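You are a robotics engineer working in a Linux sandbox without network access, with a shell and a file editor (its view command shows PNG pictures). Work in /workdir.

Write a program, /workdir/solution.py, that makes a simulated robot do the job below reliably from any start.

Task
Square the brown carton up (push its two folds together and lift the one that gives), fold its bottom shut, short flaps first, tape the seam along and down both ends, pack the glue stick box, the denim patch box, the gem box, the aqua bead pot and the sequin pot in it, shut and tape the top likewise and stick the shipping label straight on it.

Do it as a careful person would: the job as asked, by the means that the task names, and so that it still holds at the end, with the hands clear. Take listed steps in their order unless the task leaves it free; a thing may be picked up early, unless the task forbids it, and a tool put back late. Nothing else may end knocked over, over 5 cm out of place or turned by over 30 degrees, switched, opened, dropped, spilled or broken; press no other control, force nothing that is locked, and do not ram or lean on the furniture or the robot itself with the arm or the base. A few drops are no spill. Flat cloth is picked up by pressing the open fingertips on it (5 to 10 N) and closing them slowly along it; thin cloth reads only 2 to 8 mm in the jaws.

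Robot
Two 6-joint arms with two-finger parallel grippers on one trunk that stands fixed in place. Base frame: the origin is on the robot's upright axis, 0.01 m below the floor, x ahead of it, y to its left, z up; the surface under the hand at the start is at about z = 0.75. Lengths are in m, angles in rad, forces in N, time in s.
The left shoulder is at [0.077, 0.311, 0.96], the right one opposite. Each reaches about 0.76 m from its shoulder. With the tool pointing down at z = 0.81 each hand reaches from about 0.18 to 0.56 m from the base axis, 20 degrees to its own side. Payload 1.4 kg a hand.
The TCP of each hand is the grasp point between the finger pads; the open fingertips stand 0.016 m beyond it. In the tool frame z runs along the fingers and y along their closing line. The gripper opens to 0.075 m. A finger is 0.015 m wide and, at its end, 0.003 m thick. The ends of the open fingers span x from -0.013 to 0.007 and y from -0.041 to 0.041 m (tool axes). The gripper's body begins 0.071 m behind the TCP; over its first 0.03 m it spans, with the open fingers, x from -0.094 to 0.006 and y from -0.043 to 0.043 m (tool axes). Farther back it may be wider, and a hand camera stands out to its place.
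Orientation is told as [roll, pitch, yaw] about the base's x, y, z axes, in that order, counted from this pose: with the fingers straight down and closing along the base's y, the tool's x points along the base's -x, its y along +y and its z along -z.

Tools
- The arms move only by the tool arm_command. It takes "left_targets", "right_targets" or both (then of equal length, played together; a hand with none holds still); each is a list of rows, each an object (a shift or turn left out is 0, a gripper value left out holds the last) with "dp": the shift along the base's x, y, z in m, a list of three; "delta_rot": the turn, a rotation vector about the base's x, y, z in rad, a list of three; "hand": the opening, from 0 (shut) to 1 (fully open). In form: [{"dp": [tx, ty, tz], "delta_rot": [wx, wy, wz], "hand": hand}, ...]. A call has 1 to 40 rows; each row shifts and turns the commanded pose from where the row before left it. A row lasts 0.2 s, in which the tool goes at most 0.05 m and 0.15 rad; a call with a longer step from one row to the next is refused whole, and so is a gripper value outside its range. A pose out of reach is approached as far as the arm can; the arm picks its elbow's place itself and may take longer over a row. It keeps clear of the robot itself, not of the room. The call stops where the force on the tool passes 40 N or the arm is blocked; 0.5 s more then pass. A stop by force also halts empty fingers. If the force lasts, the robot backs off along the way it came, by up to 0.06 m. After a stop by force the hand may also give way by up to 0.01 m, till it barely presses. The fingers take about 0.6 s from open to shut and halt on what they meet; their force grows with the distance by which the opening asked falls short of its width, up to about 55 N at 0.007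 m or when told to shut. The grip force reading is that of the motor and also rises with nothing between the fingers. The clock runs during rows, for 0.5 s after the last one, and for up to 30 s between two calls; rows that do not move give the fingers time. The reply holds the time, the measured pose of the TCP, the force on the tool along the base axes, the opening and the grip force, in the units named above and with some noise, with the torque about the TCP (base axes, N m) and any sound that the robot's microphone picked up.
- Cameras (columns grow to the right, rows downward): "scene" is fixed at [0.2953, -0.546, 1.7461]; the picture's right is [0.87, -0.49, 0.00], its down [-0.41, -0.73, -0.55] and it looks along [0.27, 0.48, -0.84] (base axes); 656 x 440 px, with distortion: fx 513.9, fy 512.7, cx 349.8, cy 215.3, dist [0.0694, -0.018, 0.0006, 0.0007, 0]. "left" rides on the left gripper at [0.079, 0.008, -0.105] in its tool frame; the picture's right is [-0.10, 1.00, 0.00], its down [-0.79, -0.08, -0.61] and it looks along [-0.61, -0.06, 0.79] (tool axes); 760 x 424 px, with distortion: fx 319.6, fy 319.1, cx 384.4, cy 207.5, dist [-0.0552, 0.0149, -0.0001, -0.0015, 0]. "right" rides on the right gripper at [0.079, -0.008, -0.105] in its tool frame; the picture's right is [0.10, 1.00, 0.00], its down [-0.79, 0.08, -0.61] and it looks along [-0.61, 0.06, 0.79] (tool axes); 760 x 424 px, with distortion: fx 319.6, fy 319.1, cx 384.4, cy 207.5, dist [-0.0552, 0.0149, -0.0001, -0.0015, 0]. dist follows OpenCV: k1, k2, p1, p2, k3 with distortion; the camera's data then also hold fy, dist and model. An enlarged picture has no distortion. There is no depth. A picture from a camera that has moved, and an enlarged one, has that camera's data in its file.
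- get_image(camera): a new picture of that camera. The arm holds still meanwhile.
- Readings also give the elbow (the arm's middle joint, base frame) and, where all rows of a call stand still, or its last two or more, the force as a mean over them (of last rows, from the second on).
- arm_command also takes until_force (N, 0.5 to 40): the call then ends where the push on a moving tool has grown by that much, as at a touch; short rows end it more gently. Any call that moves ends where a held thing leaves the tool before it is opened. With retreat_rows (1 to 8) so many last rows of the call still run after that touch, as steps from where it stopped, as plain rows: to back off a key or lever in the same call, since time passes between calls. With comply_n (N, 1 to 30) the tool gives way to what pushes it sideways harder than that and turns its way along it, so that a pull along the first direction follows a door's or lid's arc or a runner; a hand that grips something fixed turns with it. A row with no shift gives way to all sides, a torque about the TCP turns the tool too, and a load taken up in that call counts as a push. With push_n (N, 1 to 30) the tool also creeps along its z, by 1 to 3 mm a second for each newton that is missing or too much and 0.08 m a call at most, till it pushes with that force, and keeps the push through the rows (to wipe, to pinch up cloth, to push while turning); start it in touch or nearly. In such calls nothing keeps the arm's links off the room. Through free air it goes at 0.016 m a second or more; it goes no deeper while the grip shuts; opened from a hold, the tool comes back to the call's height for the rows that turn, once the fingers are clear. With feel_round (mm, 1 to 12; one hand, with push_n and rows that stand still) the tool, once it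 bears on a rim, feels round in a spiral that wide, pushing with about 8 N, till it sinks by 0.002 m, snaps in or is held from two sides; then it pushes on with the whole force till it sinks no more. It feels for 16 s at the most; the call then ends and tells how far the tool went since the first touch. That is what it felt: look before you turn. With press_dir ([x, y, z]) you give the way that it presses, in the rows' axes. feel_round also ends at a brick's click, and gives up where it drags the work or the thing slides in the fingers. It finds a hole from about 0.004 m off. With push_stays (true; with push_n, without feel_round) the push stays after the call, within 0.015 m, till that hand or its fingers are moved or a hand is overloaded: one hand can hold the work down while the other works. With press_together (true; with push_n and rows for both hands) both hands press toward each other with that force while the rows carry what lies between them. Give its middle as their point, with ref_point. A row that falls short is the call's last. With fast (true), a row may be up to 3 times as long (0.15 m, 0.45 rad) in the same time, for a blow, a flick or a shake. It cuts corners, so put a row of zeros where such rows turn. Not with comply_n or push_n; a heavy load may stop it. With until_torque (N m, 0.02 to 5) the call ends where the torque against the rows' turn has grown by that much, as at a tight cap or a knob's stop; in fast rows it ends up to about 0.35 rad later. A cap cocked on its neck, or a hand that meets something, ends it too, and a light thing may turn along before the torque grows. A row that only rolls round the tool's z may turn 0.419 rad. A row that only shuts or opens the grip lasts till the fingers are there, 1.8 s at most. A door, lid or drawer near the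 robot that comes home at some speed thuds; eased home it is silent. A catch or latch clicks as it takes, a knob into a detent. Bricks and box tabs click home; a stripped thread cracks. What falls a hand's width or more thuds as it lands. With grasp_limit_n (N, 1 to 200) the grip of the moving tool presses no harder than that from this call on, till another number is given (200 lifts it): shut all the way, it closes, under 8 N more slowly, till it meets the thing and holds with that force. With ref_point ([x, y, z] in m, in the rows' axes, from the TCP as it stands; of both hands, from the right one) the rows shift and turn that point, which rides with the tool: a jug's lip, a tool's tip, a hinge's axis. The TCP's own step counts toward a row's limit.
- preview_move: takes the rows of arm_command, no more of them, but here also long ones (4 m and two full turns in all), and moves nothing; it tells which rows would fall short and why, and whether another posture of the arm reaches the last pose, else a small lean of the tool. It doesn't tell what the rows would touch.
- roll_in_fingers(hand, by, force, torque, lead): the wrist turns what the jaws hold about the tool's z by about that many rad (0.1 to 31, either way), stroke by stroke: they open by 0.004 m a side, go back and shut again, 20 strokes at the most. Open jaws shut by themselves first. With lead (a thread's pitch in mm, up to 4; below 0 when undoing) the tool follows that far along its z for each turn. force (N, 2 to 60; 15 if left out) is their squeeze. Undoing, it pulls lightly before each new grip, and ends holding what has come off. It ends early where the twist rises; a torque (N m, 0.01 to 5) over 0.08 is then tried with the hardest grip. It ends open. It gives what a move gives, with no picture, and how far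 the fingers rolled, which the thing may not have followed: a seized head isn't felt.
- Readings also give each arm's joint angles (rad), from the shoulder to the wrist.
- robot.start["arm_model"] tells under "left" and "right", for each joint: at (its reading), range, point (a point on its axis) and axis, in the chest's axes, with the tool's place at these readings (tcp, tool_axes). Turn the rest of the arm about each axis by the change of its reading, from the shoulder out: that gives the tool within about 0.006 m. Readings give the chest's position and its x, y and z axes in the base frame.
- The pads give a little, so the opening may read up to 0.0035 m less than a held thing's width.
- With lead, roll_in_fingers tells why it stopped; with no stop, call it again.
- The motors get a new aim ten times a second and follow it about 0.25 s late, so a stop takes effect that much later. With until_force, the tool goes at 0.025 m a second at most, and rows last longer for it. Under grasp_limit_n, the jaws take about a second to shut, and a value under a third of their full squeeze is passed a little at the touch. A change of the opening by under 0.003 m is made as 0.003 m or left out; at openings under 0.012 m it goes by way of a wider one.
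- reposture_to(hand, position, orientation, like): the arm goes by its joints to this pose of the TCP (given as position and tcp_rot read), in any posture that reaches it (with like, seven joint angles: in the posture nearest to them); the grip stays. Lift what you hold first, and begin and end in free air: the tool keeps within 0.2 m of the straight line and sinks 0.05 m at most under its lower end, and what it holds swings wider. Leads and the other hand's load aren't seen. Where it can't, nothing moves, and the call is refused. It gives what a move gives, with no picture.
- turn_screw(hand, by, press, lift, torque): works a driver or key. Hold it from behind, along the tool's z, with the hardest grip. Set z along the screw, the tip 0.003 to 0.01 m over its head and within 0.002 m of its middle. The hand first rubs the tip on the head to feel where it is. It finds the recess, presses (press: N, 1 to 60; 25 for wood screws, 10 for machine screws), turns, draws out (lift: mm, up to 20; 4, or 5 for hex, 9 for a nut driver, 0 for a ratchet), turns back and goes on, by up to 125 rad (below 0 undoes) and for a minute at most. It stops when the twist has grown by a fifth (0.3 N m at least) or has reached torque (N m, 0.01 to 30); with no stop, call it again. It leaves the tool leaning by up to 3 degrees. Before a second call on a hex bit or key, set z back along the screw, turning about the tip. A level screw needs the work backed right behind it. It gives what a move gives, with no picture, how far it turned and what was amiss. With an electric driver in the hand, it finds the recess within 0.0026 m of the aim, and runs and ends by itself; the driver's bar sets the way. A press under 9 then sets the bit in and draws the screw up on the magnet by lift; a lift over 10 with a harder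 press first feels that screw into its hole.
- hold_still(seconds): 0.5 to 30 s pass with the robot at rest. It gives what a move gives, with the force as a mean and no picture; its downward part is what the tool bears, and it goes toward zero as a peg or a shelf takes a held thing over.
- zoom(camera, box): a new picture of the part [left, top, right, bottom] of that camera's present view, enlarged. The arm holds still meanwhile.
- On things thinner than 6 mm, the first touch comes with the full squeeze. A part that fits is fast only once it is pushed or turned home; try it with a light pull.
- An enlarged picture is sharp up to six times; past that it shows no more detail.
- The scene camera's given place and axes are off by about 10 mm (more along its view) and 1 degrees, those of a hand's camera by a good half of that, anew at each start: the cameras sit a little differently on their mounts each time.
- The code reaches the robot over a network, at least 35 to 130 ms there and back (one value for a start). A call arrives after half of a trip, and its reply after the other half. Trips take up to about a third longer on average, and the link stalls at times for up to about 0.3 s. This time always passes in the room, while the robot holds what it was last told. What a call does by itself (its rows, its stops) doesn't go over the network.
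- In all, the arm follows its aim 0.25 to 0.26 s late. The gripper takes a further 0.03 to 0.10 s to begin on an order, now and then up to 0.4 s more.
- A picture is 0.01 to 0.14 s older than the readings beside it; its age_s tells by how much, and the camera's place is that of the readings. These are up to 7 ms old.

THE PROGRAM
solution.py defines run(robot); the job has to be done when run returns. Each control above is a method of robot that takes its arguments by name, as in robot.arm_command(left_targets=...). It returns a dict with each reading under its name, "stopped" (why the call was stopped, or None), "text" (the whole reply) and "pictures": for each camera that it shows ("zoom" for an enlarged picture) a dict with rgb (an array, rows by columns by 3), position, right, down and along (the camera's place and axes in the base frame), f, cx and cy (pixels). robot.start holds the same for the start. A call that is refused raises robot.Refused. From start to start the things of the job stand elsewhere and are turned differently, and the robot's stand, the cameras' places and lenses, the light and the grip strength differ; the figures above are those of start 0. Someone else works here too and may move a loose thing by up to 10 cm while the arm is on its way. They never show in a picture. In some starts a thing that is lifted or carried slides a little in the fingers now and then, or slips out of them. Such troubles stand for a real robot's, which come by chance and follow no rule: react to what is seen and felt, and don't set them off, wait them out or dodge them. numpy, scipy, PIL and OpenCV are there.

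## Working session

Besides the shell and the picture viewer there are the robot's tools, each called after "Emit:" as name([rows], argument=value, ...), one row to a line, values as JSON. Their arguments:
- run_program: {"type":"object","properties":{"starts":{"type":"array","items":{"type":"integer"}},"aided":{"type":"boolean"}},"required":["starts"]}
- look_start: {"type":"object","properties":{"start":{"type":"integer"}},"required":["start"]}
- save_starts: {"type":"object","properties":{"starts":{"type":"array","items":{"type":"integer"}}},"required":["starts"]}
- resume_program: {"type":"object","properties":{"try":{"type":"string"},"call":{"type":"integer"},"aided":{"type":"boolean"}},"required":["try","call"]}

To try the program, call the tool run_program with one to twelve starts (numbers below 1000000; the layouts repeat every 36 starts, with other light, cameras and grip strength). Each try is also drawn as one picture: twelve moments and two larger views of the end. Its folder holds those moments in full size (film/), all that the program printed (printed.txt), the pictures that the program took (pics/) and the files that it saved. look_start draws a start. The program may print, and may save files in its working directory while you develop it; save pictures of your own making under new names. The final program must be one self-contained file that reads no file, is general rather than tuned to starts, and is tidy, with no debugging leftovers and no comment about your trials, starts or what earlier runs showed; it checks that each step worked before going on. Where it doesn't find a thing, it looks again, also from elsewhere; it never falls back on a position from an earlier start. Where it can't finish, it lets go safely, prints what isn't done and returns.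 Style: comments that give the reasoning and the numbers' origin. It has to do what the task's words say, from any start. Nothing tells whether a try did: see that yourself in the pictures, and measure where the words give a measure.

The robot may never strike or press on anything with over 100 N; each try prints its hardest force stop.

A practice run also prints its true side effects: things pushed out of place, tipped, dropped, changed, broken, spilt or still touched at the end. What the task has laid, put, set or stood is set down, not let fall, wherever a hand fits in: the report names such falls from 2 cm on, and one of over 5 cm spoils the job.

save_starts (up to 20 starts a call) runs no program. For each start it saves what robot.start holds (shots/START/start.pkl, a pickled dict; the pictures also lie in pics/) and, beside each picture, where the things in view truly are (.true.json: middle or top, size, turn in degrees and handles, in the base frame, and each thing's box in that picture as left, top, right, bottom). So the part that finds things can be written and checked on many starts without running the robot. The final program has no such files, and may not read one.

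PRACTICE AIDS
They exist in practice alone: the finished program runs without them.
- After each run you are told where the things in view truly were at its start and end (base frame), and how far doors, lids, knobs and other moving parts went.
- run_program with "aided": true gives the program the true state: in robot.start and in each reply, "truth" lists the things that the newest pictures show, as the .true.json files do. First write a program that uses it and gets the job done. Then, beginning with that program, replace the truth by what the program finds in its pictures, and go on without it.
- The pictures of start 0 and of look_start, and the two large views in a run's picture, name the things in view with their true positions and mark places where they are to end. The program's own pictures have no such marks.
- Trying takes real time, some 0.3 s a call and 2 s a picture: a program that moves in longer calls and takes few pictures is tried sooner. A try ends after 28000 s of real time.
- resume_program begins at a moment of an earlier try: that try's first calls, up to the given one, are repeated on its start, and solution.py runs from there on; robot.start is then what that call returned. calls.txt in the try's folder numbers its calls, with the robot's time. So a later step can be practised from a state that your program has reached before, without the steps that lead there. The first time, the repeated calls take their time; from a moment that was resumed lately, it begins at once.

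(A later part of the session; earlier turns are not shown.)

```bash
cd /workdir && wc -l dev/k[0-9]*.py && cat dev/k10_base.py dev/k20_arms.py
```

```text
   229 dev/k10_base.py
   156 dev/k20_arms.py
   188 dev/k30_plan.py
    99 dev/k40_things.py
    97 dev/k45_calib.py
   212 dev/k50_bench.py
   166 dev/k60_eyes.py
   178 dev/k65_find.py
   257 dev/k70_carton.py
   132 dev/k75_flaps.py
   152 dev/k80_tape.py
    91 dev/k85_pack.py
    99 dev/k90_label.py
    90 dev/k95_main.py
  2146 total
import copy
import itertools

import cv2
import numpy as np
from scipy import ndimage, sparse
from scipy.optimize import least_squares
from scipy.sparse.csgraph import connected_components
from scipy.sparse.linalg import spsolve
from scipy.spatial.transform import Rotation

# ----------------------------------------------------------------------------
# Geometry helpers (they all take stacks of vectors and poses as well)
# ----------------------------------------------------------------------------
EX, EY, EZ = np.eye(3)
ZERO = np.zeros(3)
DEG = np.pi / 180
SIDES = LEFT, RIGHT = "left", "right"
OTHER = {LEFT: RIGHT, RIGHT: LEFT}
TOOL_DOWN = np.diag([-1.0, 1.0, -1.0])  # tool axes at roll = pitch = yaw = 0


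class Failed(Exception):
    """A step did not work and could not be put right."""


def require(condition, trouble):
    if not condition:
        raise Failed(trouble)


def vec(*parts):
    return np.stack(np.broadcast_arrays(*parts), -1).astype(float)


def dot(a, b):
    return np.sum(np.multiply(a, b), -1)


def length(v):
    return np.sqrt(dot(v, v))


def unit(v):
    return np.asarray(v, float) / np.maximum(length(v), 1e-12)[..., None]


def apply(matrix, v):
    return np.einsum("...ij,...j->...i", matrix, np.asarray(v, float))


def transposed(matrix):
    return np.swapaxes(matrix, -1, -2)


def skew(v):
    return np.cross(np.eye(3), np.asarray(v, float)[..., None, :])


def rot(axis, angle=1.0):
    w = np.asarray(axis, float) * np.asarray(angle, float)[..., None]
    a, K = length(w)[..., None, None], skew(w)
    return np.eye(3) + np.sinc(a / np.pi) * K + 0.5 * np.sinc(a / (2 * np.pi)) ** 2 * (K @ K)


def rotvec(matrix):
    return Rotation.from_matrix(matrix.reshape(-1, 3, 3)).as_rotvec().reshape(matrix.shape[:-1])


def wrap(angle, period=2 * np.pi):
    return (angle + period / 2) % period - period / 2


def excess(value, limit, scale):
    """A cost that is 0 up to the limit and reaches 1 a `scale` beyond it (below it, if that is negative)."""
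    return np.maximum((value - limit) / scale, 0) ** 3


def grid(*axes):
    return [a.ravel() for a in np.meshgrid(*axes, indexing="ij")]


class Pose:
    """A rigid frame, or a stack of them: origin p and axes R (columns)."""

    def __init__(self, p=ZERO, R=np.eye(3)):
        p, R = np.asarray(p, float), np.asarray(R, float)
        self.shape = np.broadcast_shapes(p.shape[:-1], R.shape[:-2])
        self.p, self.R = np.broadcast_to(p, self.shape + (3,)), np.broadcast_to(R, self.shape + (3, 3))

    def __matmul__(self, other):
        if isinstance(other, Pose):
            return Pose(self @ other.p, self.R @ other.R)
        return self.p + apply(self.R, other)

    def __getitem__(self, index):
        return Pose(self.p[index], self.R[index])

    def __len__(self):
        return self.shape[0]

    def inv(self):
        return Pose(-apply(transposed(self.R), self.p), transposed(self.R))

    def shifted(self, d):
        return Pose(self.p + d, self.R)

    def turned(self, w, about=None):
        about = self.p if about is None else np.asarray(about, float)
        return Pose(about + apply(rot(w), self.p - about), rot(w) @ self.R)

    def turn_to(self, other):
        return rotvec(other.R @ transposed(self.R))

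    def toward(self, other, share):
        share = np.asarray(share, float)[..., None]
        return Pose(self.p + share * (other.p - self.p), rot(share * self.turn_to(other)) @ self.R)

    def gap(self, other):
        return vec(length(other.p - self.p), length(self.turn_to(other)))

    @property
    def yaw(self):
        return np.arctan2(self.R[..., 1, 0], self.R[..., 0, 0])


def stacked(poses, axis=0):
    return Pose(*[np.stack(np.broadcast_arrays(*parts), axis) for parts in zip(*[(pose.p, pose.R) for pose in poses])])


def planar(x, y, z, yaw):
    return Pose(vec(x, y, z), rot(EZ, yaw))


def nudge(change):
    """The pose that six numbers stand for: a shift and a rotation vector."""
    return Pose(change[..., :3], rot(change[..., 3:6]))


def axes(z, x):
    """Right-handed axes from their z and roughly their x. For a tool: the fingers and the camera's side."""
    z = unit(z)
    x = unit(x - z * dot(x, z)[..., None])
    return vec(x, np.cross(z, x), z)


def down(yaw=0.0, lean=0.0, roll=0.0):
    """Fingers down, their tips swung by `lean` away from the camera and by `roll` to the left."""
    return rot(EZ, yaw) @ rot(EX, roll) @ rot(-EY, lean) @ TOOL_DOWN


# ----------------------------------------------------------------------------
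# Arm kinematics (lengths and ranges are those of robot.start["arm_model"])
# ----------------------------------------------------------------------------
ARM_ROOT = {LEFT: vec(0.06, 0.3, 0.96), RIGHT: vec(0.06, -0.3, 0.96)}
# How far each base truly stands from there, and each joint from its reading; calibrate() measures both.
ROOT_SHIFT, JOINT_ZERO = dict.fromkeys(SIDES, ZERO), dict.fromkeys(SIDES, np.zeros(6))
MIRROR = {LEFT: -1.0, RIGHT: 1.0}
SHOULDER_OUT, FOREARM_KINK = 0.02, 0.2402
LINKS = UPPER_ARM, FOREARM, WRIST_LINK = vec(0.264, 0.2522, 0.074)
WRIST_TO_TCP = vec(0.044, 0.0, 0.1663)  # tool axes, from where the last two joint axes cross
JOINT_LOW = vec(-2.583, -1.536, 0.035, -1.536, 0.035, -2.059)
JOINT_HIGH = vec(3.019, 2.059, 3.054, 1.536, 3.107, 2.059)


def arm_posture(side, pose):
    """Joint angles for a TCP pose, and the margin to the nearest limit (rad)."""
    root, mirror = ARM_ROOT[side] + ROOT_SHIFT[side], MIRROR[side]
    wrist = pose @ -WRIST_TO_TCP - root
    out = unit(wrist * (1, 1, 0))
    fingers = pose.R[..., 2]
    pitch = np.arctan2(dot(fingers, out), fingers[..., 2]) % (2 * np.pi)
    sin, cos = np.sin(pitch)[..., None], np.cos(pitch)[..., None]
    normal = sin * EZ - cos * out
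    swing = np.arcsin(np.clip(dot(fingers, np.cross(EZ, out)), -1, 1))
    roll = np.arctan2(-dot(pose.R[..., 1], normal), -dot(pose.R[..., 0], normal))
    span = wrist - WRIST_LINK * (sin * out + cos * EZ) - SHOULDER_OUT * out
    cos_bend = (dot(span, span) - UPPER_ARM**2 - FOREARM**2) / (2 * UPPER_ARM * FOREARM)
    bend = np.arccos(np.clip(cos_bend, -1, 1))
    upper = (np.arctan2(dot(span, out), span[..., 2])
             - np.arctan2(FOREARM * np.sin(bend), UPPER_ARM + FOREARM * np.cos(bend)))
    q = vec(mirror * np.arctan2(out[..., 1], out[..., 0]), upper, bend + FOREARM_KINK,
            pitch - upper - bend - FOREARM_KINK, np.pi / 2 - mirror * swing, -mirror * roll)
    # A nearly straight elbow counts as a limit too: there the arm can neither yield nor go on.
    stretch = bend - 0.2 - 3 * np.maximum(cos_bend - 1, 0)
    return q, np.minimum(np.minimum(q - JOINT_LOW, JOINT_HIGH - q).min(-1), stretch)


def link_pitches(q):
    """How far upper arm, forearm and wrist link lean from the vertical."""
    return np.cumsum(q[..., 1:4], -1) - (0, FOREARM_KINK, 0)


def link_frames(side, q):
    """Frames at the starts of the three links (z along each), and the TCP's."""
    heading, pitches = rot(EZ, MIRROR[side] * q[..., 0]), link_pitches(q)
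    frames, at = [], ARM_ROOT[side] + ROOT_SHIFT[side] + SHOULDER_OUT * heading[..., 0]
    for i, link in enumerate(LINKS):
        frames.append(Pose(at, heading @ rot(EY, pitches[..., i])))
        at = frames[-1] @ (link * EZ)
    R = frames[-1].R @ rot(EX, MIRROR[side] * (q[..., 4] - np.pi / 2)) @ rot(EZ, MIRROR[side] * q[..., 5])
    return frames + [Pose(at + apply(R, WRIST_TO_TCP), R)]


def tool_pose(side, q):
    return link_frames(side, np.asarray(q))[-1]


def jacobian(side, q):
    """TCP shift (rows 0-2) and turn (rows 3-5) per radian of each joint."""
    here, nudged = tool_pose(side, q), tool_pose(side, q + 1e-5 * np.eye(6))
    return np.hstack([nudged.p - here.p, here.turn_to(nudged)]).T / 1e-5


def margin(side, pose):
    return arm_posture(side, pose)[1]


def weight_torque(side, q):
    """What the arm's own weight does to each joint: about 8 N of hand, and 4, 7 and 11 N more up the arm."""
    hand = tool_pose(side, q).R @ vec(-0.035, 0, -0.115)
    torque = jacobian(side, q).T @ np.r_[-8 * EZ, np.cross(hand, -8 * EZ)]
    torque[1:4] += np.cumsum((np.sin(link_pitches(q)) * (5.8, 2.75, 0.24))[::-1])[::-1]
    return torque


def read_pose(reply, side):
    turn = Rotation.from_euler("xyz", reply[side + "_tcp_rot"]).as_matrix()
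    return Pose(reply[side + "_position"] + ROOT_SHIFT[side], turn @ TOOL_DOWN)


# ----------------------------------------------------------------------------
# Moving the arms
# ----------------------------------------------------------------------------
ROW_TIME, MAX_ROWS, FULL_OPENING = 0.2, 40, 0.075
ROW_LIMIT = vec(0.049, 0.147)
JOINT_STIFFNESS = vec(80, 80, 80, 10, 10, 10)  # N m per rad between command and reading
# Friction leaves each joint this far (rad) behind its command, and farther per N m that it bears.
JOINT_LAG = vec(0.008, 0.007, 0.006, 0.015, 0.013, 0.015)
LAG_PER_TORQUE = vec(0.002, 0.0022, 0.0026, 0.008, 0.012, 0.012)
# The links give behind their motors, unseen by the readings but seen by the hand cameras.
JOINT_FLEX = vec(0.05, 0.045, 0.02, 0.6, 0.7, 0.85) * DEG  # per N m
JOINT_PLAY = vec(0.14, 0.1, 0.12, 0.03, 0.09, 0.04) * DEG


def give(motor_torque):
    return JOINT_FLEX * motor_torque + JOINT_PLAY * np.tanh(motor_torque / 0.05)


class Arms:
    """Absolute moves of the true hands on top of the robot's relative rows.

    `aim` is where a hand is wanted. What is `sent` differs from it, joint by joint, by the joint's
    zero offset, by the lag that friction causes in the direction that the joint is `going`, by the
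    bend that makes the soft joint exert the wanted `push`, and by a `trim` from the readings.
    """

    def __init__(self, robot):
        self.robot, self.reply = robot, robot.start
        self.width = {side: self.opening(side) for side in SIDES}
        self.point = {side: TIP for side in SIDES}  # where the push acts, in tool axes
        self.burden = {side: (0.0, ZERO) for side in SIDES}  # weight held, and where it acts
        self.aim, self.sent, self.going, self.trim, self.push, self.wanted = {}, {}, {}, {}, {}, {}
        for side in SIDES:
            self.resync(side)

    def resync(self, side):
        """After a stop the robot takes the read pose as its command."""
        self.sent[side] = read_pose(self.reply, side)
        self.aim[side] = self.pose(side)
        self.going[side], self.trim[side], self.push[side] = np.zeros((3, 6))
        self.wanted[side] = self.joints(side)

    def anchor(self, side):
        """After a row that fell short the robot's command is unknown; this sets it outright. For free air."""
        self.resync(side)
        try:
            self.reply = self.robot.reposture_to(hand=side, position=self.reply[side + "_position"],
                                                 orientation=self.reply[side + "_tcp_rot"],
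                                                 like=self.reply[side + "_joint angles"])
        except self.robot.Refused:
            pass

    def joints(self, side, reading=None):
        """The true joint angles, for the newest or a given reading of the TCP."""
        read = arm_posture(side, read_pose(self.reply, side) if reading is None else reading)[0]
        torque = JOINT_STIFFNESS * (arm_posture(side, self.sent[side])[0] - read) - weight_torque(side, read)
        return read + JOINT_ZERO[side] - give(torque)

    def pose(self, side):
        return tool_pose(side, self.joints(side))

    def force(self, side):
        return np.array(self.reply.get(side + "_mean force", self.reply[side + "_ft_force"]))

    def opening(self, side):
        return self.reply[side + "_gripper_width"]

    def _lead(self, side, goal, push):
        q, room = arm_posture(side, goal)
        if room < -0.05 and room < margin(side, self.aim[side]) - 0.01:
            raise Failed(f"the {side} hand can't reach {np.round(goal.p, 3)}")
        weight, centre = self.burden[side]
        twist = np.cross(goal.R @ self.point[side], push[:3]) + np.cross(goal.R @ centre, weight * EZ)
        extra = jacobian(side, q).T @ (push + np.r_[weight * EZ, twist])
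        torque = extra - weight_torque(side, q)
        q = q + extra / JOINT_STIFFNESS
        change = q - self.wanted[side]
        self.going[side] = np.clip(self.going[side] + change / 0.008, -1, 1)
        self.trim[side] = self.trim[side] * np.exp(-np.abs(change) / 0.2)
        self.aim[side], self.push[side], self.wanted[side] = goal, push, q
        lag = (JOINT_LAG + LAG_PER_TORQUE * np.abs(torque)) * self.going[side] + self.trim[side]
        q = q - JOINT_ZERO[side] + lag + give(torque + lag * JOINT_STIFFNESS)
        return tool_pose(side, np.clip(q, JOINT_LOW + (0.005, 0.005, 0.3, 0.005, 0.005, 0.005), JOINT_HIGH - 0.005))

    def play(self, paths, widths=None, push=None, **options):
        """Run lists of poses, one per row. Returns why the robot stopped, or None.

        `push` gives, per hand, the force (and torque) that it is to exert by the last row.
        """
        widths, push = widths or {}, push or {}
        paths = {**{side: [self.aim[side]] for side in {**widths, **push}}, **paths}
        count = max(map(len, paths.values()))
        self.width.update(widths)
        pushes = {}
        for side in paths:
            end = np.asarray(push.get(side, self.push[side]), float)
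            pushes[side] = np.linspace(self.push[side], np.pad(end, (0, 6 - len(end))), count + 1)[1:]
        steps, last = [], dict(self.sent)
        for i in range(count):
            goal = {side: self._lead(side, path[min(i, len(path) - 1)], pushes[side][i])
                    for side, path in paths.items()}
            n = int(max((last[side].gap(goal[side]) / ROW_LIMIT).max() for side in paths)) + 1
            steps += [{side: last[side].toward(goal[side], (k + 1) / n) for side in paths} for k in range(n)]
            last = goal
        for first in range(0, len(steps), MAX_ROWS):
            targets = {side + "_targets": [] for side in paths}
            for step in steps[first:first + MAX_ROWS]:
                for side, goal in step.items():
                    here = self.sent[side]
                    row = {"dp": (goal.p - here.p).tolist(), "delta_rot": here.turn_to(goal).tolist()}
                    if side in widths:
                        row["hand"] = float(np.clip(widths[side] / FULL_OPENING, 0, 1))
                    targets[side + "_targets"].append(row)
                    self.sent[side] = goal
            self.reply = self.robot.arm_command(**targets, **options)
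            stopped = self.reply["stopped"] or ("out of reach" in self.reply["text"] and "out of reach")
            if stopped:
                for side in paths:
                    self.resync(side)
                return stopped
        return None

    def move(self, goals, widths=None, speed=0.18, **options):
        """Straight moves through one or more waypoints per hand, played together, easing out."""
        goals = {side: [g] if isinstance(g, Pose) and not g.shape else list(g) for side, g in goals.items()}
        count = max(map(len, goals.values()))
        points = {side: stacked([self.aim[side]] + g + g[-1:] * (count - len(g))) for side, g in goals.items()}
        step = (speed * ROW_TIME, min(0.13, 6 * speed * ROW_TIME))
        rows = np.max([(p[:-1].gap(p[1:]) / step).max(-1) for p in points.values()], 0)
        marks = np.r_[0, np.cumsum(rows + 1e-6)]
        tail = min(0.7, 0.5 * marks[-1])
        cruise = marks[-1] - tail
        times = np.r_[np.linspace(0, cruise, int(cruise) + 2)[1:], cruise + 0.7 * tail, marks[-1]]
        share, leg = np.modf(np.minimum(np.interp(times, marks, np.arange(count + 1)), count - 1e-9))
        leg = leg.astype(int)
        return self.play({side: p[leg].toward(p[leg + 1], share) for side, p in points.items()}, widths, **options)

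    def stay(self, widths=None, push=None, rows=5, **options):
        """Change openings or pushes without going anywhere."""
        sides = {**(widths or {}), **(push or {})}
        return self.play({side: [self.aim[side]] * rows for side in sides}, widths, push, **options)

    def settle(self, *sides, tolerance=0.002, tries=4):
        """Trim the commands until the hands are at their aims. For hands in free air."""
        for _ in range(tries):
            off = [side for side in sides if length(self.pose(side).p - self.aim[side].p) > tolerance]
            if not off:
                return
            for side in off:
                error = arm_posture(side, self.aim[side])[0] - self.joints(side)
                # A joint that is led the right way and still short needs more lead.
                self.trim[side] = self.trim[side] + error * np.where(self.going[side] * error > 0, 0.8, 0.3)
                self.going[side] = np.clip(self.going[side] + error / 0.008, -1, 1)
            self.play({side: [self.aim[side]] * 2 for side in off})
```

```bash
cd /workdir && cat dev/k30_plan.py dev/k40_things.py
```

```text
# ----------------------------------------------------------------------------
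# Keeping clear: the arms as balls, everything else as boxes
# ----------------------------------------------------------------------------
TIP = vec(0.001, 0, 0.016)  # middle of the shut fingertips, tool axes
# x, y, z and radius in mm, measured in pictures of one hand taken by the other.
FINGER_BALLS = np.array([[1, 1, 12, 4], [0, 2, 0, 6], [-11, 1, -2, 5], [-1, 3, -16, 7], [-24, 2, -16, 6],
                         [-4, 7, -33, 11], [-22, 5, -32, 9], [-41, 4, -34, 9], [-62, 6, -46, 9],
                         [-8, 12, -56, 16], [-44, 12, -56, 16], [-80, 12, -57, 16]]) / 1000
HAND_BALLS = np.array([[-18, 26, -76, 18], [-18, -26, -76, 18], [-70, 26, -76, 18], [-70, -26, -76, 18],
                       [-44, 0, -100, 32], [-44, 0, -132, 32], [-44, 0, -166, 36],
                       [83, 0, -123, 29], [45, 0, -120, 12], [12, 0, -115, 12]]) / 1000
LINK_BALLS = [np.array([[0, 0, 140, 50], [0, 0, 205, 50], [0, 0, 264, 62]]) / 1000,
              np.array([[-45, 0, 60, 42], [-32, 0, 115, 40], [-19, 0, 170, 40], [-9, 0, 212, 42]]) / 1000,
              np.array([[0, 0, 0, 48], [-35, 0, 38, 32], [-62, 0, 74, 44]]) / 1000]
AT_TIP = 6  # so many of the first balls make up the fingertips


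class Boxes:
    """Oriented boxes: a stack of poses with their half sizes."""

    def __init__(self, pose=Pose(np.zeros((0, 3))), half=np.zeros((0, 3))):
        self.pose = Pose(np.reshape(pose.p, (-1, 3)), np.reshape(pose.R, (-1, 3, 3)))
        self.half = np.reshape(half, (-1, 3))

    @classmethod
    def spanning(cls, *ranges):
        """From (x0, x1, y0, y1, z0, z1) for each box."""
        ranges = np.reshape(ranges, (-1, 3, 2))
        return cls(Pose(ranges.mean(-1)), np.ptp(ranges, axis=-1) / 2)

    def __add__(self, other):
        pose = Pose(np.vstack([self.pose.p, other.pose.p]), np.vstack([self.pose.R, other.pose.R]))
        return Boxes(pose, np.vstack([self.half, other.half]))

    def __getitem__(self, index):
        return Boxes(self.pose[index], self.half[index])

    def at(self, pose):
        return Boxes(pose @ self.pose, self.half)

    def distance(self, points):
        flat = np.reshape(points, (-1, 3)).T
        nearest = np.full(flat.shape[1], 1.0)
        for centre, turn, half in zip(self.pose.p, self.pose.R, self.half):
            out = np.abs(turn.T @ flat - (centre @ turn)[:, None]) - half[:, None]
            nearest = np.minimum(nearest, np.sqrt((np.maximum(out, 0) ** 2).sum(0)) + np.minimum(out.max(0), 0))
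        return nearest.reshape(np.shape(points)[:-1])

    def corners(self):
        return self.pose[:, None] @ (self.half[:, None] * vec(*grid(*[(-1, 1)] * 3)))

    def balls(self, size=0.02):
        """Balls that fill the boxes, for things that a hand carries."""
        found = []
        for pose, half in zip(self.pose, self.half):
            radius = np.clip(half.min(), 0.005, size)
            inner = np.maximum(half - radius, 0)
            points = vec(*grid(*[np.linspace(-h, h, int(np.ceil(h / size - 0.2)) + 1) for h in inner]))
            found.append(np.c_[pose @ (points - points.mean(0)), np.full(len(points), radius)])
        return np.vstack(found)


HOPELESS = 40.0  # score of a stroke that is out of reach or would collide
NO_BALLS = np.zeros((0, 4))
# The stand and the two arms' bases, as preview_move outlines them.
ROBOT_BODY = Boxes.spanning((-0.2, 0.16, -0.42, 0.42, 0.3, 0.85),
                            (0.01, 0.11, 0.25, 0.35, 0.85, 1.0), (0.01, 0.11, -0.35, -0.25, 0.85, 1.0))


def arm_balls(side, q, opening, load=NO_BALLS):
    """Centres (..., n, 3) and radii of the balls of an arm: fingertips first, then hand, links and load."""
    frames = link_frames(side, q[..., None, :])
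    fingers = np.repeat(FINGER_BALLS + (0, opening / 2, 0, 0), 2, 0)
    fingers[1::2, 1] *= -1
    parts = list(zip([frames[3]] + frames[2::-1] + [frames[3]],
                     [np.vstack([fingers, HAND_BALLS])] + LINK_BALLS[::-1] + [load]))
    return (np.concatenate([frame @ balls[:, :3] for frame, balls in parts], -2),
            np.concatenate([balls[:, 3] for _, balls in parts]))


class Space:
    """What one arm has to keep clear of.

    `avoid` is never to be touched. `work` may be touched by the fingertips and the load, and come the
    closer to the hand the nearer it is to the tips. `arm` holds the balls of the other arm.
    """

    def __init__(self, side, avoid, work=Boxes(), arm=NO_BALLS, opening=0.0, load=NO_BALLS):
        self.side, self.avoid, self.work, self.arm = side, avoid, work, arm
        self.opening, self.load = opening, load

    def spare(self, q):
        """By how much (m) each posture is clearer than it needs to be."""
        centres, radii = arm_balls(self.side, q, self.opening, self.load)
        spare = ((self.avoid + ROBOT_BODY).distance(centres) - radii).min(-1) - 0.012
        if (ROBOT_BODY.distance(centres) - radii).min() < 0.05:  # the robot judges that by its readings
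            as_read, sizes = arm_balls(self.side, q - JOINT_ZERO[self.side], self.opening)
            spare = np.minimum(spare, (ROBOT_BODY.distance(as_read - ROOT_SHIFT[self.side]) - sizes).min(-1) - 0.018)
        own = slice(AT_TIP, len(radii) - len(self.load))
        from_tip = length(centres[..., own, :] - centres[..., :2, :].mean(-2, keepdims=True)) - self.opening / 2
        need = np.clip(0.15 * (from_tip - 0.06), -0.005, 0.012)
        spare = np.minimum(spare, (self.work.distance(centres[..., own, :]) - radii[own] - need).min(-1))
        if len(self.arm):
            squared = dot(centres, centres)[..., None] + dot(self.arm[:, :3], self.arm[:, :3]) - 2 * centres @ self.arm[:, :3].T
            between = np.sqrt(np.abs(squared)) - radii[:, None] - self.arm[:, 3]
            spare = np.minimum(spare, between.min((-1, -2)) - 0.016)
        return spare

    def route(self, start, goal):
        """A clear way between two poses as a list of poses."""
        rng = np.random.default_rng(0)
        ends = np.clip(arm_posture(self.side, stacked([start, goal]))[0], JOINT_LOW, JOINT_HIGH)
        at_ends = np.minimum(self.spare(ends) - 0.002, 0.006)
        shares = np.linspace(0, 1, 9)[1:, None]
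        vias = np.array([ends[0] * (1 - s) + ends[1] * s for s in (1 / 3, 2 / 3)])
        raised = stacked([start, goal])[None].shifted(vec(0, 0, [0.03, 0.06, 0.1, 0.15, 0.2])[:, None])
        tries = np.concatenate([vias[None], arm_posture(self.side, raised)[0]])
        for attempt in range(16):
            tries = np.clip(tries, np.minimum(JOINT_LOW + (0.1, 0.1, 0.5, 0.1, 0.1, 0.1), ends.min(0)),
                            np.maximum(JOINT_HIGH - 0.1, ends.max(0)))
            knots = np.concatenate([np.broadcast_to(ends[:1], (len(tries), 1, 6)), tries,
                                    np.broadcast_to(ends[1:], (len(tries), 1, 6))], 1)
            q = (knots[:, :-1, None] * (1 - shares) + knots[:, 1:, None] * shares).reshape(len(tries), -1, 6)
            poses = tool_pose(self.side, q)
            need = np.minimum(np.minimum(at_ends[0] + 0.15 * length(poses.p - start.p),
                                         at_ends[1] + 0.15 * length(poses.p - goal.p)), 0.012)
            short = np.maximum(need - self.spare(q), 0)
            # The rows give poses, not joints, so the way must not need a second posture for any of them.
            short += 0.05 * (np.abs(arm_posture(self.side, poses)[0] - q).max(-1) > 0.01)
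            score = 300 * (short.max(1) + short.mean(1)) + length(np.diff(knots, axis=1) * (2, 2, 1.5, 1, 1, 0.4)).sum(1)
            pick = score.argmin()
            if short[pick].max() < 0.002 and attempt != 1:
                break
            spread = rng.choice([0.05, 0.15, 0.4], (60, 1, 1))
            noise = rng.normal(size=(60, 2, 6)) * 0.7 + rng.normal(size=(60, 1, 6)) * 0.7
            tries = np.concatenate([tries[pick:pick + 1], tries[pick] + spread * noise])
        if short[pick].max() > 0.014:
            raise Failed(f"the {self.side} hand has no clear way to {np.round(goal.p, 3)}")
        return list(poses[pick][:-1]) + [goal]


def best_stroke(spaces, strokes, cost):
    """Index and score of the best among strokes, a (candidates, steps) stack of TCP poses, with a space per step.

    To its `cost` is added: 0 if it is well within reach and clear, about 1 where it only just is, more beyond.
    """
    bound = np.broadcast_to(cost, len(strokes)).astype(float)
    room = np.full(len(strokes), np.inf)
    for step in range(len(spaces)):
        alive = np.flatnonzero((room > 0) & (bound < HOPELESS))
        room[alive] = np.minimum(room[alive], margin(spaces[0].side, strokes[alive, step]))
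    bound += np.where(room > 0, excess(room, 0.25, -0.16), HOPELESS)
    order, best = np.argsort(bound), (0, HOPELESS)
    steps = list(range(len(spaces)))
    for first in range(0, len(order), 150):
        batch = order[first:first + 150]
        if bound[batch[0]] >= best[1]:
            break
        score = bound[batch]
        for step in list(steps):
            space = spaces[step]
            spare = space.spare(arm_posture(space.side, strokes[batch, step])[0])
            score = np.maximum(score, bound[batch] + excess(spare, 0.008, -0.012))
            keep = score < best[1]
            batch, score = batch[keep], score[keep]
            if keep.mean() < 0.5:  # the step that rules out most is tried first from now on
                steps.insert(0, steps.pop(steps.index(step)))
            if not len(batch):
                break
        else:
            best = batch[score.argmin()], score.min()
    return best


def tilt(R):
    return np.arccos(np.clip(-R[..., 2, 2], -1, 1))


def overhang(R, toward, up=EZ):
    """By what angle the shut fingers lean out over their tip in a direction. One of their edges slopes by 42 degrees."""
    edges = apply(R[..., None, :, :], [[0, 0.13, -1], [0, -0.13, -1], [-0.9, 0.13, -1], [-0.9, -0.13, -1]])
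    return np.arctan2(dot(edges, toward), dot(edges, up)).max(-1)


# The ways to hold the hand among which a step chooses.
ATTITUDES = down(*grid(np.arange(-165, 181, 15) * DEG, np.arange(-40, 101, 10) * DEG, np.arange(-70, 71, 10) * DEG))


# ----------------------------------------------------------------------------
# The things of the job (sizes in m, as measured in the pictures)
# ----------------------------------------------------------------------------
CARD = 0.0037  # thickness of the board
LONG, SHORT = 0.24, 0.17  # inner lengths of the walls
FLAP = 0.085
HINGE = vec(0.0505, 0.0468, 0.0505, 0.0468)  # from the walls' middle; the short flaps fold in under the long
FRONT_WALL, RIGHT_WALL, BACK_WALL, LEFT_WALL = range(4)
LONG_WALLS, SHORT_WALLS = (FRONT_WALL, BACK_WALL), (RIGHT_WALL, LEFT_WALL)
BOTTOM, TOP = 0, 1


class Carton:
    """Four walls that shear as a parallelogram, with a flap at each end of each.

    The frame sits in the middle of the front wall's inner face, which is the wall that the flat carton
    lies on: x points to the top end, y to the left wall and z into the carton. `corner` is the angle
    between front and left wall. `flaps[end][wall]` is 0 in line with the wall and pi/2 when shut.
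    """

    def __init__(self, pose, corner=2 * DEG, flaps=np.zeros((2, 4))):
        self.pose, self.corner, self.flaps = pose, corner, np.array(flaps, float)

    def changed(self, pose=None, corner=None, flaps=()):
        other = Carton(self.pose if pose is None else pose, self.corner if corner is None else corner, self.flaps)
        for which, angle in dict(flaps).items():
            other.flaps[which] = angle
        return other

    def sheared(self, corner):
        """With another corner angle: about its middle if it stands, else on the wall that it lies on."""
        other, lowest = self.changed(corner=corner), self.walls().p[:, 2].argmin()
        if self.up is None:
            return other.changed(self.walls()[lowest] @ other.walls()[lowest].inv() @ self.pose)
        return other.changed(self.pose.shifted(self.middle.p - other.middle.p))

    def put(self, middle, height):
        """With its middle over and turned like `middle`, and its lowest point at that height."""
        other = self.changed(middle @ self.middle.inv() @ self.pose)
        return other.changed(other.pose.shifted((height - other.boxes().corners()[..., 2].min()) * EZ))

    def left_to_right(self, walls):
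        return dict(zip(SIDES, sorted(walls, key=lambda wall: -self.walls().p[wall, 1])))

    def walls(self):
        """Frames like the carton's own, in the middle of each wall's inner face."""
        side = SHORT * vec(0, -np.cos(self.corner), np.sin(self.corner))
        middles = [ZERO, (side - LONG * EY) / 2, side, (side + LONG * EY) / 2]
        return self.pose @ Pose(middles, rot(-EX, vec(0, self.corner, np.pi, np.pi + self.corner)))

    def flap_frames(self):
        """Frames [end][wall] in the middle of each crease: x along the flap, z out of its inner face."""
        end = vec(-1, 1)[:, None]
        turn = rot(EZ, vec(np.pi, 0)[:, None]) @ rot(-EY, self.flaps)
        return self.walls() @ Pose(vec(end * HINGE, 0, -CARD / 2), turn)

    def boxes(self):
        """The four walls, the four bottom flaps and the four top flaps."""
        widths = vec(LONG, SHORT, LONG, SHORT) / 2
        walls = Boxes(self.walls() @ Pose(-CARD / 2 * EZ), vec(HINGE, widths, CARD / 2))
        flaps = Boxes(self.flap_frames() @ Pose(FLAP / 2 * EX), np.tile(vec(FLAP / 2, widths - 0.003, CARD / 2), (2, 1)))
        return walls + flaps

    @property
    def middle(self):
        """The carton's axes, at its centre."""
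        return Pose(self.walls().p.mean(0), self.pose.R)

    @property
    def up(self):
        """The end that points up; None if the carton lies on a wall."""
        return None if abs(self.pose.R[2, 0]) < 0.7 else int(self.pose.R[2, 0] > 0)

    @property
    def lid(self):
        """The middle of the standing carton's upper face: x along the seam to the left, z up."""
        along = self.pose.R[:, 1] * np.sign(self.pose.R[1, 1] - 0.7 * self.pose.R[0, 1])
        return Pose(self.middle.p + (HINGE[0] + CARD / 2) * EZ, axes(EZ, along))


# The tape gun's frame lies on the table under the roll's hub, x along the handle toward the roller.
GUN_HANDLE = Boxes.spanning((-0.188, -0.06, -0.038, -0.016, 0.015, 0.044))
GUN_SHAPE = GUN_HANDLE + Boxes.spanning((-0.054, 0.054, -0.04, 0.04, 0, 0.058), (-0.04, 0.04, -0.054, 0.054, 0, 0.058),
                                        (0.04, 0.119, -0.07, -0.01, 0, 0.058))
ROLLER, ROLLER_RADIUS = vec(0.106, -0.057, 0.029), 0.0125
GUN_WEIGHT, GUN_CENTRE = 3.7, vec(-0.01, -0.012, 0.025)
LABEL_LONG, LABEL_WIDE = 0.114, 0.076
LABEL_CORNERS = vec(*grid((-LABEL_LONG / 2, LABEL_LONG / 2), (-LABEL_WIDE / 2, LABEL_WIDE / 2)), 0)
LABEL_ON_FEEDER = Pose((-0.027, 0, 0.075))  # its near end stands out by 0.024
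FEEDER_SHAPE = Boxes.spanning((-0.06, 0.06, -0.059, 0.059, 0, 0.076), (-0.085, -0.06, -0.04, 0.04, 0.072, 0.076))
BOARD_HEIGHT = 0.008
BOARD_SHAPE = Boxes.spanning((-0.15, 0.15, -0.095, 0.095, 0, BOARD_HEIGHT))
CARTON, GUN, FEEDER, BOARD = "carton", "tape gun", "label feeder", "board"
ITEM_SIZES = {"glue stick box": (0.11, 0.042, 0.024), "denim patch box": (0.1, 0.052, 0.022),
              "gem box": (0.07, 0.046, 0.026), "aqua bead pot": (0.048, 0.048, 0.038), "sequin pot": (0.048, 0.048, 0.038)}
SHAPES = {GUN: GUN_SHAPE, FEEDER: FEEDER_SHAPE, BOARD: BOARD_SHAPE,
          **{name: Boxes.spanning((-x / 2, x / 2, -y / 2, y / 2, 0, z)) for name, (x, y, z) in ITEM_SIZES.items()}}
```

```bash
cd /workdir && cat dev/k50_bench.py
```

```text
# ----------------------------------------------------------------------------
# The bench: what is known about the table, and moves that respect it
# ----------------------------------------------------------------------------
REST = {side: Pose((0.27, -MIRROR[side] * 0.46, 1.02), down(0, 15 * DEG)) for side in SIDES}


class Bench:
    def __init__(self, robot):
        self.robot, self.arms = robot, Arms(robot)
        self.mounts = {side: read_pose(robot.start, side).inv() @ camera_pose(robot.start["pictures"][side], side) for side in SIDES}
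        self.mount_errors, self.gains = dict.fromkeys(SIDES, Pose()), {}
        self.table, self.carton = 0.75, None
        self.places = {}  # pose of each thing in SHAPES that stands on the table
        # Until the table has been surveyed, all that is low over it or far back counts as taken.
        self.clutter = Boxes.spanning((0.15, 1.2, -1, 1, 0.7, 0.845), (0.56, 1.2, -1, 1, 0.7, 1.05))
        self.edge = Pose()  # on the table's front edge, x pointing across the table
        self.load = {side: NO_BALLS for side in SIDES}
        self.gun_home, self.packed, self.lost_at = None, [], None
        self.held = {}  # for each loaded hand: the thing's name, its pose in the hand and the place that it came from

    def supposing(self, **changes):
        other = copy.copy(self)
        vars(other).update(changes)
        return other

    def without(self, thing):
        return self.supposing(places={name: place for name, place in self.places.items() if name != thing})

    def view(self, side):
        picture = self.robot.get_image(camera=side)["pictures"][side]
        reading = {side: camera_pose(picture, side) @ self.mounts[side].inv()}
        view = View(picture, side, {k: self.arms.joints(k, reading.get(k)) for k in SIDES}, {k: self.arms.opening(k) for k in SIDES},
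                    self.mounts[side] @ self.mount_errors[side])
        if side in self.gains:
            name_colours(view, self.gains[side])
        return view

    def views(self, *sides):
        self.wait(0.5)  # a picture is up to 0.14 s older than its readings, so the arms have to be at rest
        return [self.view(side) for side in sides or SIDES]

    def look(self, at, eyes, distance):
        """Views of a point, each hand's from about the direction that `eyes` gives for it."""
        azimuth, elevation, far, roll = grid(np.arange(0, 360, 20) * DEG, np.arange(15, 90, 10) * DEG, (0.8, 1, 1.2), np.arange(-180, 180, 20) * DEG)
        out = vec(np.cos(azimuth) * np.cos(elevation), np.sin(azimuth) * np.cos(elevation), np.sin(elevation))
        # The point is to show above the fingers, which fill much of the picture's lower half.
        cameras = Pose(at + out * distance * far[:, None], axes(-out, np.cross(EZ, out)) @ rot(EZ, roll) @ rot(EX, -0.2))
        options = {}
        for side, eye in eyes.items():
            tools = cameras @ (self.mounts[side] @ self.mount_errors[side]).inv()
            detour = length(arm_posture(side, tools)[0] - arm_posture(side, self.arms.aim[side])[0])
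            options[side] = tools[:, None], (10 * (1 - out @ unit(eye)) + 10 * (far - 1) ** 2 + 0.15 * detour
                                             + excess(self.obstacles().distance(tools.p), 0.09, -0.02))
        openings = {side: self.arms.width[side] if len(self.load[side]) else FULL_OPENING for side in eyes}
        self.travel(step_of(self.choose("look at the work", options, openings), 0), openings)
        return self.views(*eyes)

    def slab(self):
        return Boxes.spanning((0.15, 1.2, -1, 1, self.table - 0.1, self.table))

    def things(self, names):
        return sum((SHAPES[name].at(self.places[name]) for name in names if name in self.places), Boxes())

    def obstacles(self):
        return self.clutter + self.things(self.places) + self.slab() + (self.carton.boxes() if self.carton else Boxes())

    def balls(self, side, pose=None, opening=None):
        q = arm_posture(side, self.arms.aim[side] if pose is None else pose)[0]
        return np.column_stack(arm_balls(side, q, self.arms.width[side] if opening is None else opening, self.load[side]))

    def weigh(self, options, openings, cartons=None, touched=(CARTON,), alone=False):
        """Score and plan: the best stroke for each hand in `options` (strokes and their costs), the hands keeping clear of each other.

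        `cartons` lists the carton's boxes step by step, and `touched` names what the fingertips may meet.
        With `alone`, the other hand will be out of the way.
        """
        steps = range(next(iter(options.values()))[0].shape[1])
        work, avoid = self.slab() + self.things(touched), self.clutter + self.things(set(self.places) - set(touched))
        scenes = [(avoid, work + boxes) if CARTON in touched else (avoid + boxes, work) for boxes in cartons or [self.carton.boxes()] * len(steps)]

        def best(side, others):
            spaces = [Space(side, *scenes[k], others[k], openings[side], self.load[side]) for k in steps]
            index, score = best_stroke(spaces, *options[side])
            return options[side][0][index], score

        plans = []
        for first in options:
            second = OTHER[first]
            stroke, score = best(first, [NO_BALLS if alone or second in options else self.balls(second)] * len(steps))
            plans.append((score, {first: stroke}))
            if second in options:
                answer, more = best(second, [self.balls(first, pose, openings[first]) for pose in stroke])
                plans[-1] = score + more, {first: stroke, second: answer}
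        return min(plans, key=lambda scored: scored[0])

    def decide(self, what, plans):
        score, plan = min(plans, key=lambda scored: scored[0])
        if score >= HOPELESS:
            raise Failed(f"there is no way to {what}")
        return plan

    def choose(self, what, *args, **kwargs):
        return self.decide(what, [self.weigh(*args, **kwargs)])

    def travel(self, goals, widths=None):
        """Bring the hands to their goals through free air, one after the other."""
        for side, goal in goals.items():
            width = (widths or {}).get(side, self.arms.width[side])
            space = Space(side, Boxes(), Boxes(), self.balls(OTHER[side]), max(width, self.arms.width[side]), self.load[side])
            if OTHER[side] in list(goals)[1:] and space.spare(arm_posture(side, goal)[0]) < 0.01:
                self.rest(OTHER[side])
            space.avoid, space.arm = self.obstacles(), self.balls(OTHER[side])
            for _ in range(2):
                stopped = self.arms.move({side: space.route(self.arms.aim[side], goal)}, {side: width})
                self.check_hold(side)
                if not stopped and length(self.arms.pose(side).p - goal.p) < 0.01:
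                    break
                self.arms.anchor(side)
            if stopped:
                raise Failed(f"the {side} hand was stopped on its way: {stopped}")

    def check_hold(self, side):
        """Jaws that have lost what they held run shut."""
        if side in self.held and self.arms.opening(side) < 0.015:
            self.lost_at = self.arms.aim[side].p
            raise Failed(f"the {self.forget_hold(side)} is no longer in the {side} hand")

    def note_hold(self, side, name, pose, origin):
        self.held[side], self.load[side] = (name, pose, origin), SHAPES[name].at(pose).balls()
        if name == GUN:
            self.arms.burden[side], self.arms.point[side] = (GUN_WEIGHT, pose @ GUN_CENTRE), pose @ ROLLER

    def forget_hold(self, side):
        self.load[side], self.arms.burden[side], self.arms.point[side] = NO_BALLS, (0.0, ZERO), TIP
        return self.held.pop(side)[0]

    def take(self, side, name, at, width, force):
        """From just above it, grip a thing where it is `width` wide, and lift it."""
        self.arms.move({side: self.arms.aim[side].toward(at, 0.4)}, speed=0.06)
        self.arms.settle(side)
        require(not self.arms.move({side: at}, speed=0.05), f"the hand met something on its way to the {name}")
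        self.arms.stay({side: 0}, rows=1, grasp_limit_n=force)
        require(abs(self.arms.opening(side) - width) < 0.005, f"the jaws missed the {name}")
        origin = self.places.pop(name)
        self.note_hold(side, name, at.inv() @ origin, origin)
        self.arms.move({side: at.shifted(0.045 * EZ)}, speed=0.06)
        self.check_hold(side)

    def set_down(self, side, place):
        at = place @ self.held[side][1].inv()
        self.travel({side: at.shifted(0.04 * EZ)})
        self.arms.move({side: at}, speed=0.05)
        self.places[self.forget_hold(side)] = place
        self.arms.stay(push={side: ZERO}, rows=2)
        self.arms.stay({side: self.arms.opening(side) + 0.025}, rows=1)
        self.arms.move({side: at @ Pose(-0.06 * EZ)}, speed=0.1)

    def withdraw(self, side):
        """Draw a hand straight away from whatever it is at, upward or backward."""
        here = self.arms.aim[side]
        ways = unit(vec(*grid(*[(-1, 0, 1)] * 3)) + 0.6 * (EZ - here.R[:, 2]))
        strokes = here.shifted(ways[:, None] * vec(0.02, 0.04, 0.06)[:, None])
        space = Space(side, self.obstacles(), Boxes(), self.balls(OTHER[side]), self.arms.opening(side), self.load[side])
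        q, room = arm_posture(side, strokes)
        if space.spare(arm_posture(side, here)[0]) < 0.005:
            merit = np.minimum(space.spare(q), 0.01).mean(1) + np.minimum(room.min(1), 0) + 0.005 * ways @ (EZ - here.R[:, 2])
            self.arms.move({side: strokes[merit.argmax()]}, speed=0.06)

    def rest(self, *sides):
        self.travel({side: REST[side] for side in sides or SIDES})

    def wait(self, seconds):
        for part in np.diff(np.linspace(0, seconds, int(seconds // 30) + 2)):
            self.arms.reply = self.robot.hold_still(seconds=float(part))


def step_of(plan, index):
    return {side: stroke[index] for side, stroke in plan.items()}


# Joint angles in degrees, mirrored for the two arms. Between them the views cover the whole table, and
# they show the well-textured back of the room with each joint near both ends of its travel.
SURVEY = DEG * np.array([
    (-40, -10, 95, 65, 75, -60), (-30, 0, 85, 75, 95, -75), (30, 0, 80, 75, 80, -15), (20, 20, 55, 75, 80, -15),
    (25, 10, 65, 75, 95, 55), (25, -5, 95, 70, 80, 60), (5, 0, 105, 70, 20, 55), (-40, 0, 150, 70, 15, 35),
    (-40, -20, 155, -10, 25, -45), (-35, -15, 150, -35, 65, -40), (50, -15, 150, -15, 130, 10),
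    (30, 10, 160, -65, 120, -100), (45, -20, 125, 60, 145, -95), (0, -10, 100, 60, 130, 0)])


def calibrate(bench):
    """Look round with both hands and measure the errors of their readings. Returns the corrected views and the features seen."""
    arms, views = bench.arms, []

    def assume(errors):
        for side, error in zip(SIDES, errors):
            arms.sent[side] = arms.sent[side].shifted(error[12:] - ROOT_SHIFT[side])
            JOINT_ZERO[side], bench.mount_errors[side], ROOT_SHIFT[side] = error[:6], nudge(error[6:12]), error[12:]
            arms.aim[side] = arms.pose(side)

    assume(np.zeros((2, len(ARM_ERROR))))
    bench.rest()
    for q in SURVEY:
        bench.travel({side: tool_pose(side, q) for side in SIDES}, dict.fromkeys(SIDES, 0))
        views += bench.views()
    errors, features = adjust_bundle(views, bench.mounts)
    assume(errors)
    for view in views:
        view.joints = {side: q + JOINT_ZERO[side] for side, q in view.joints.items()}
        view.pose = tool_pose(view.side, view.joints[view.side]) @ bench.mounts[view.side] @ bench.mount_errors[view.side]
    return views, features
```

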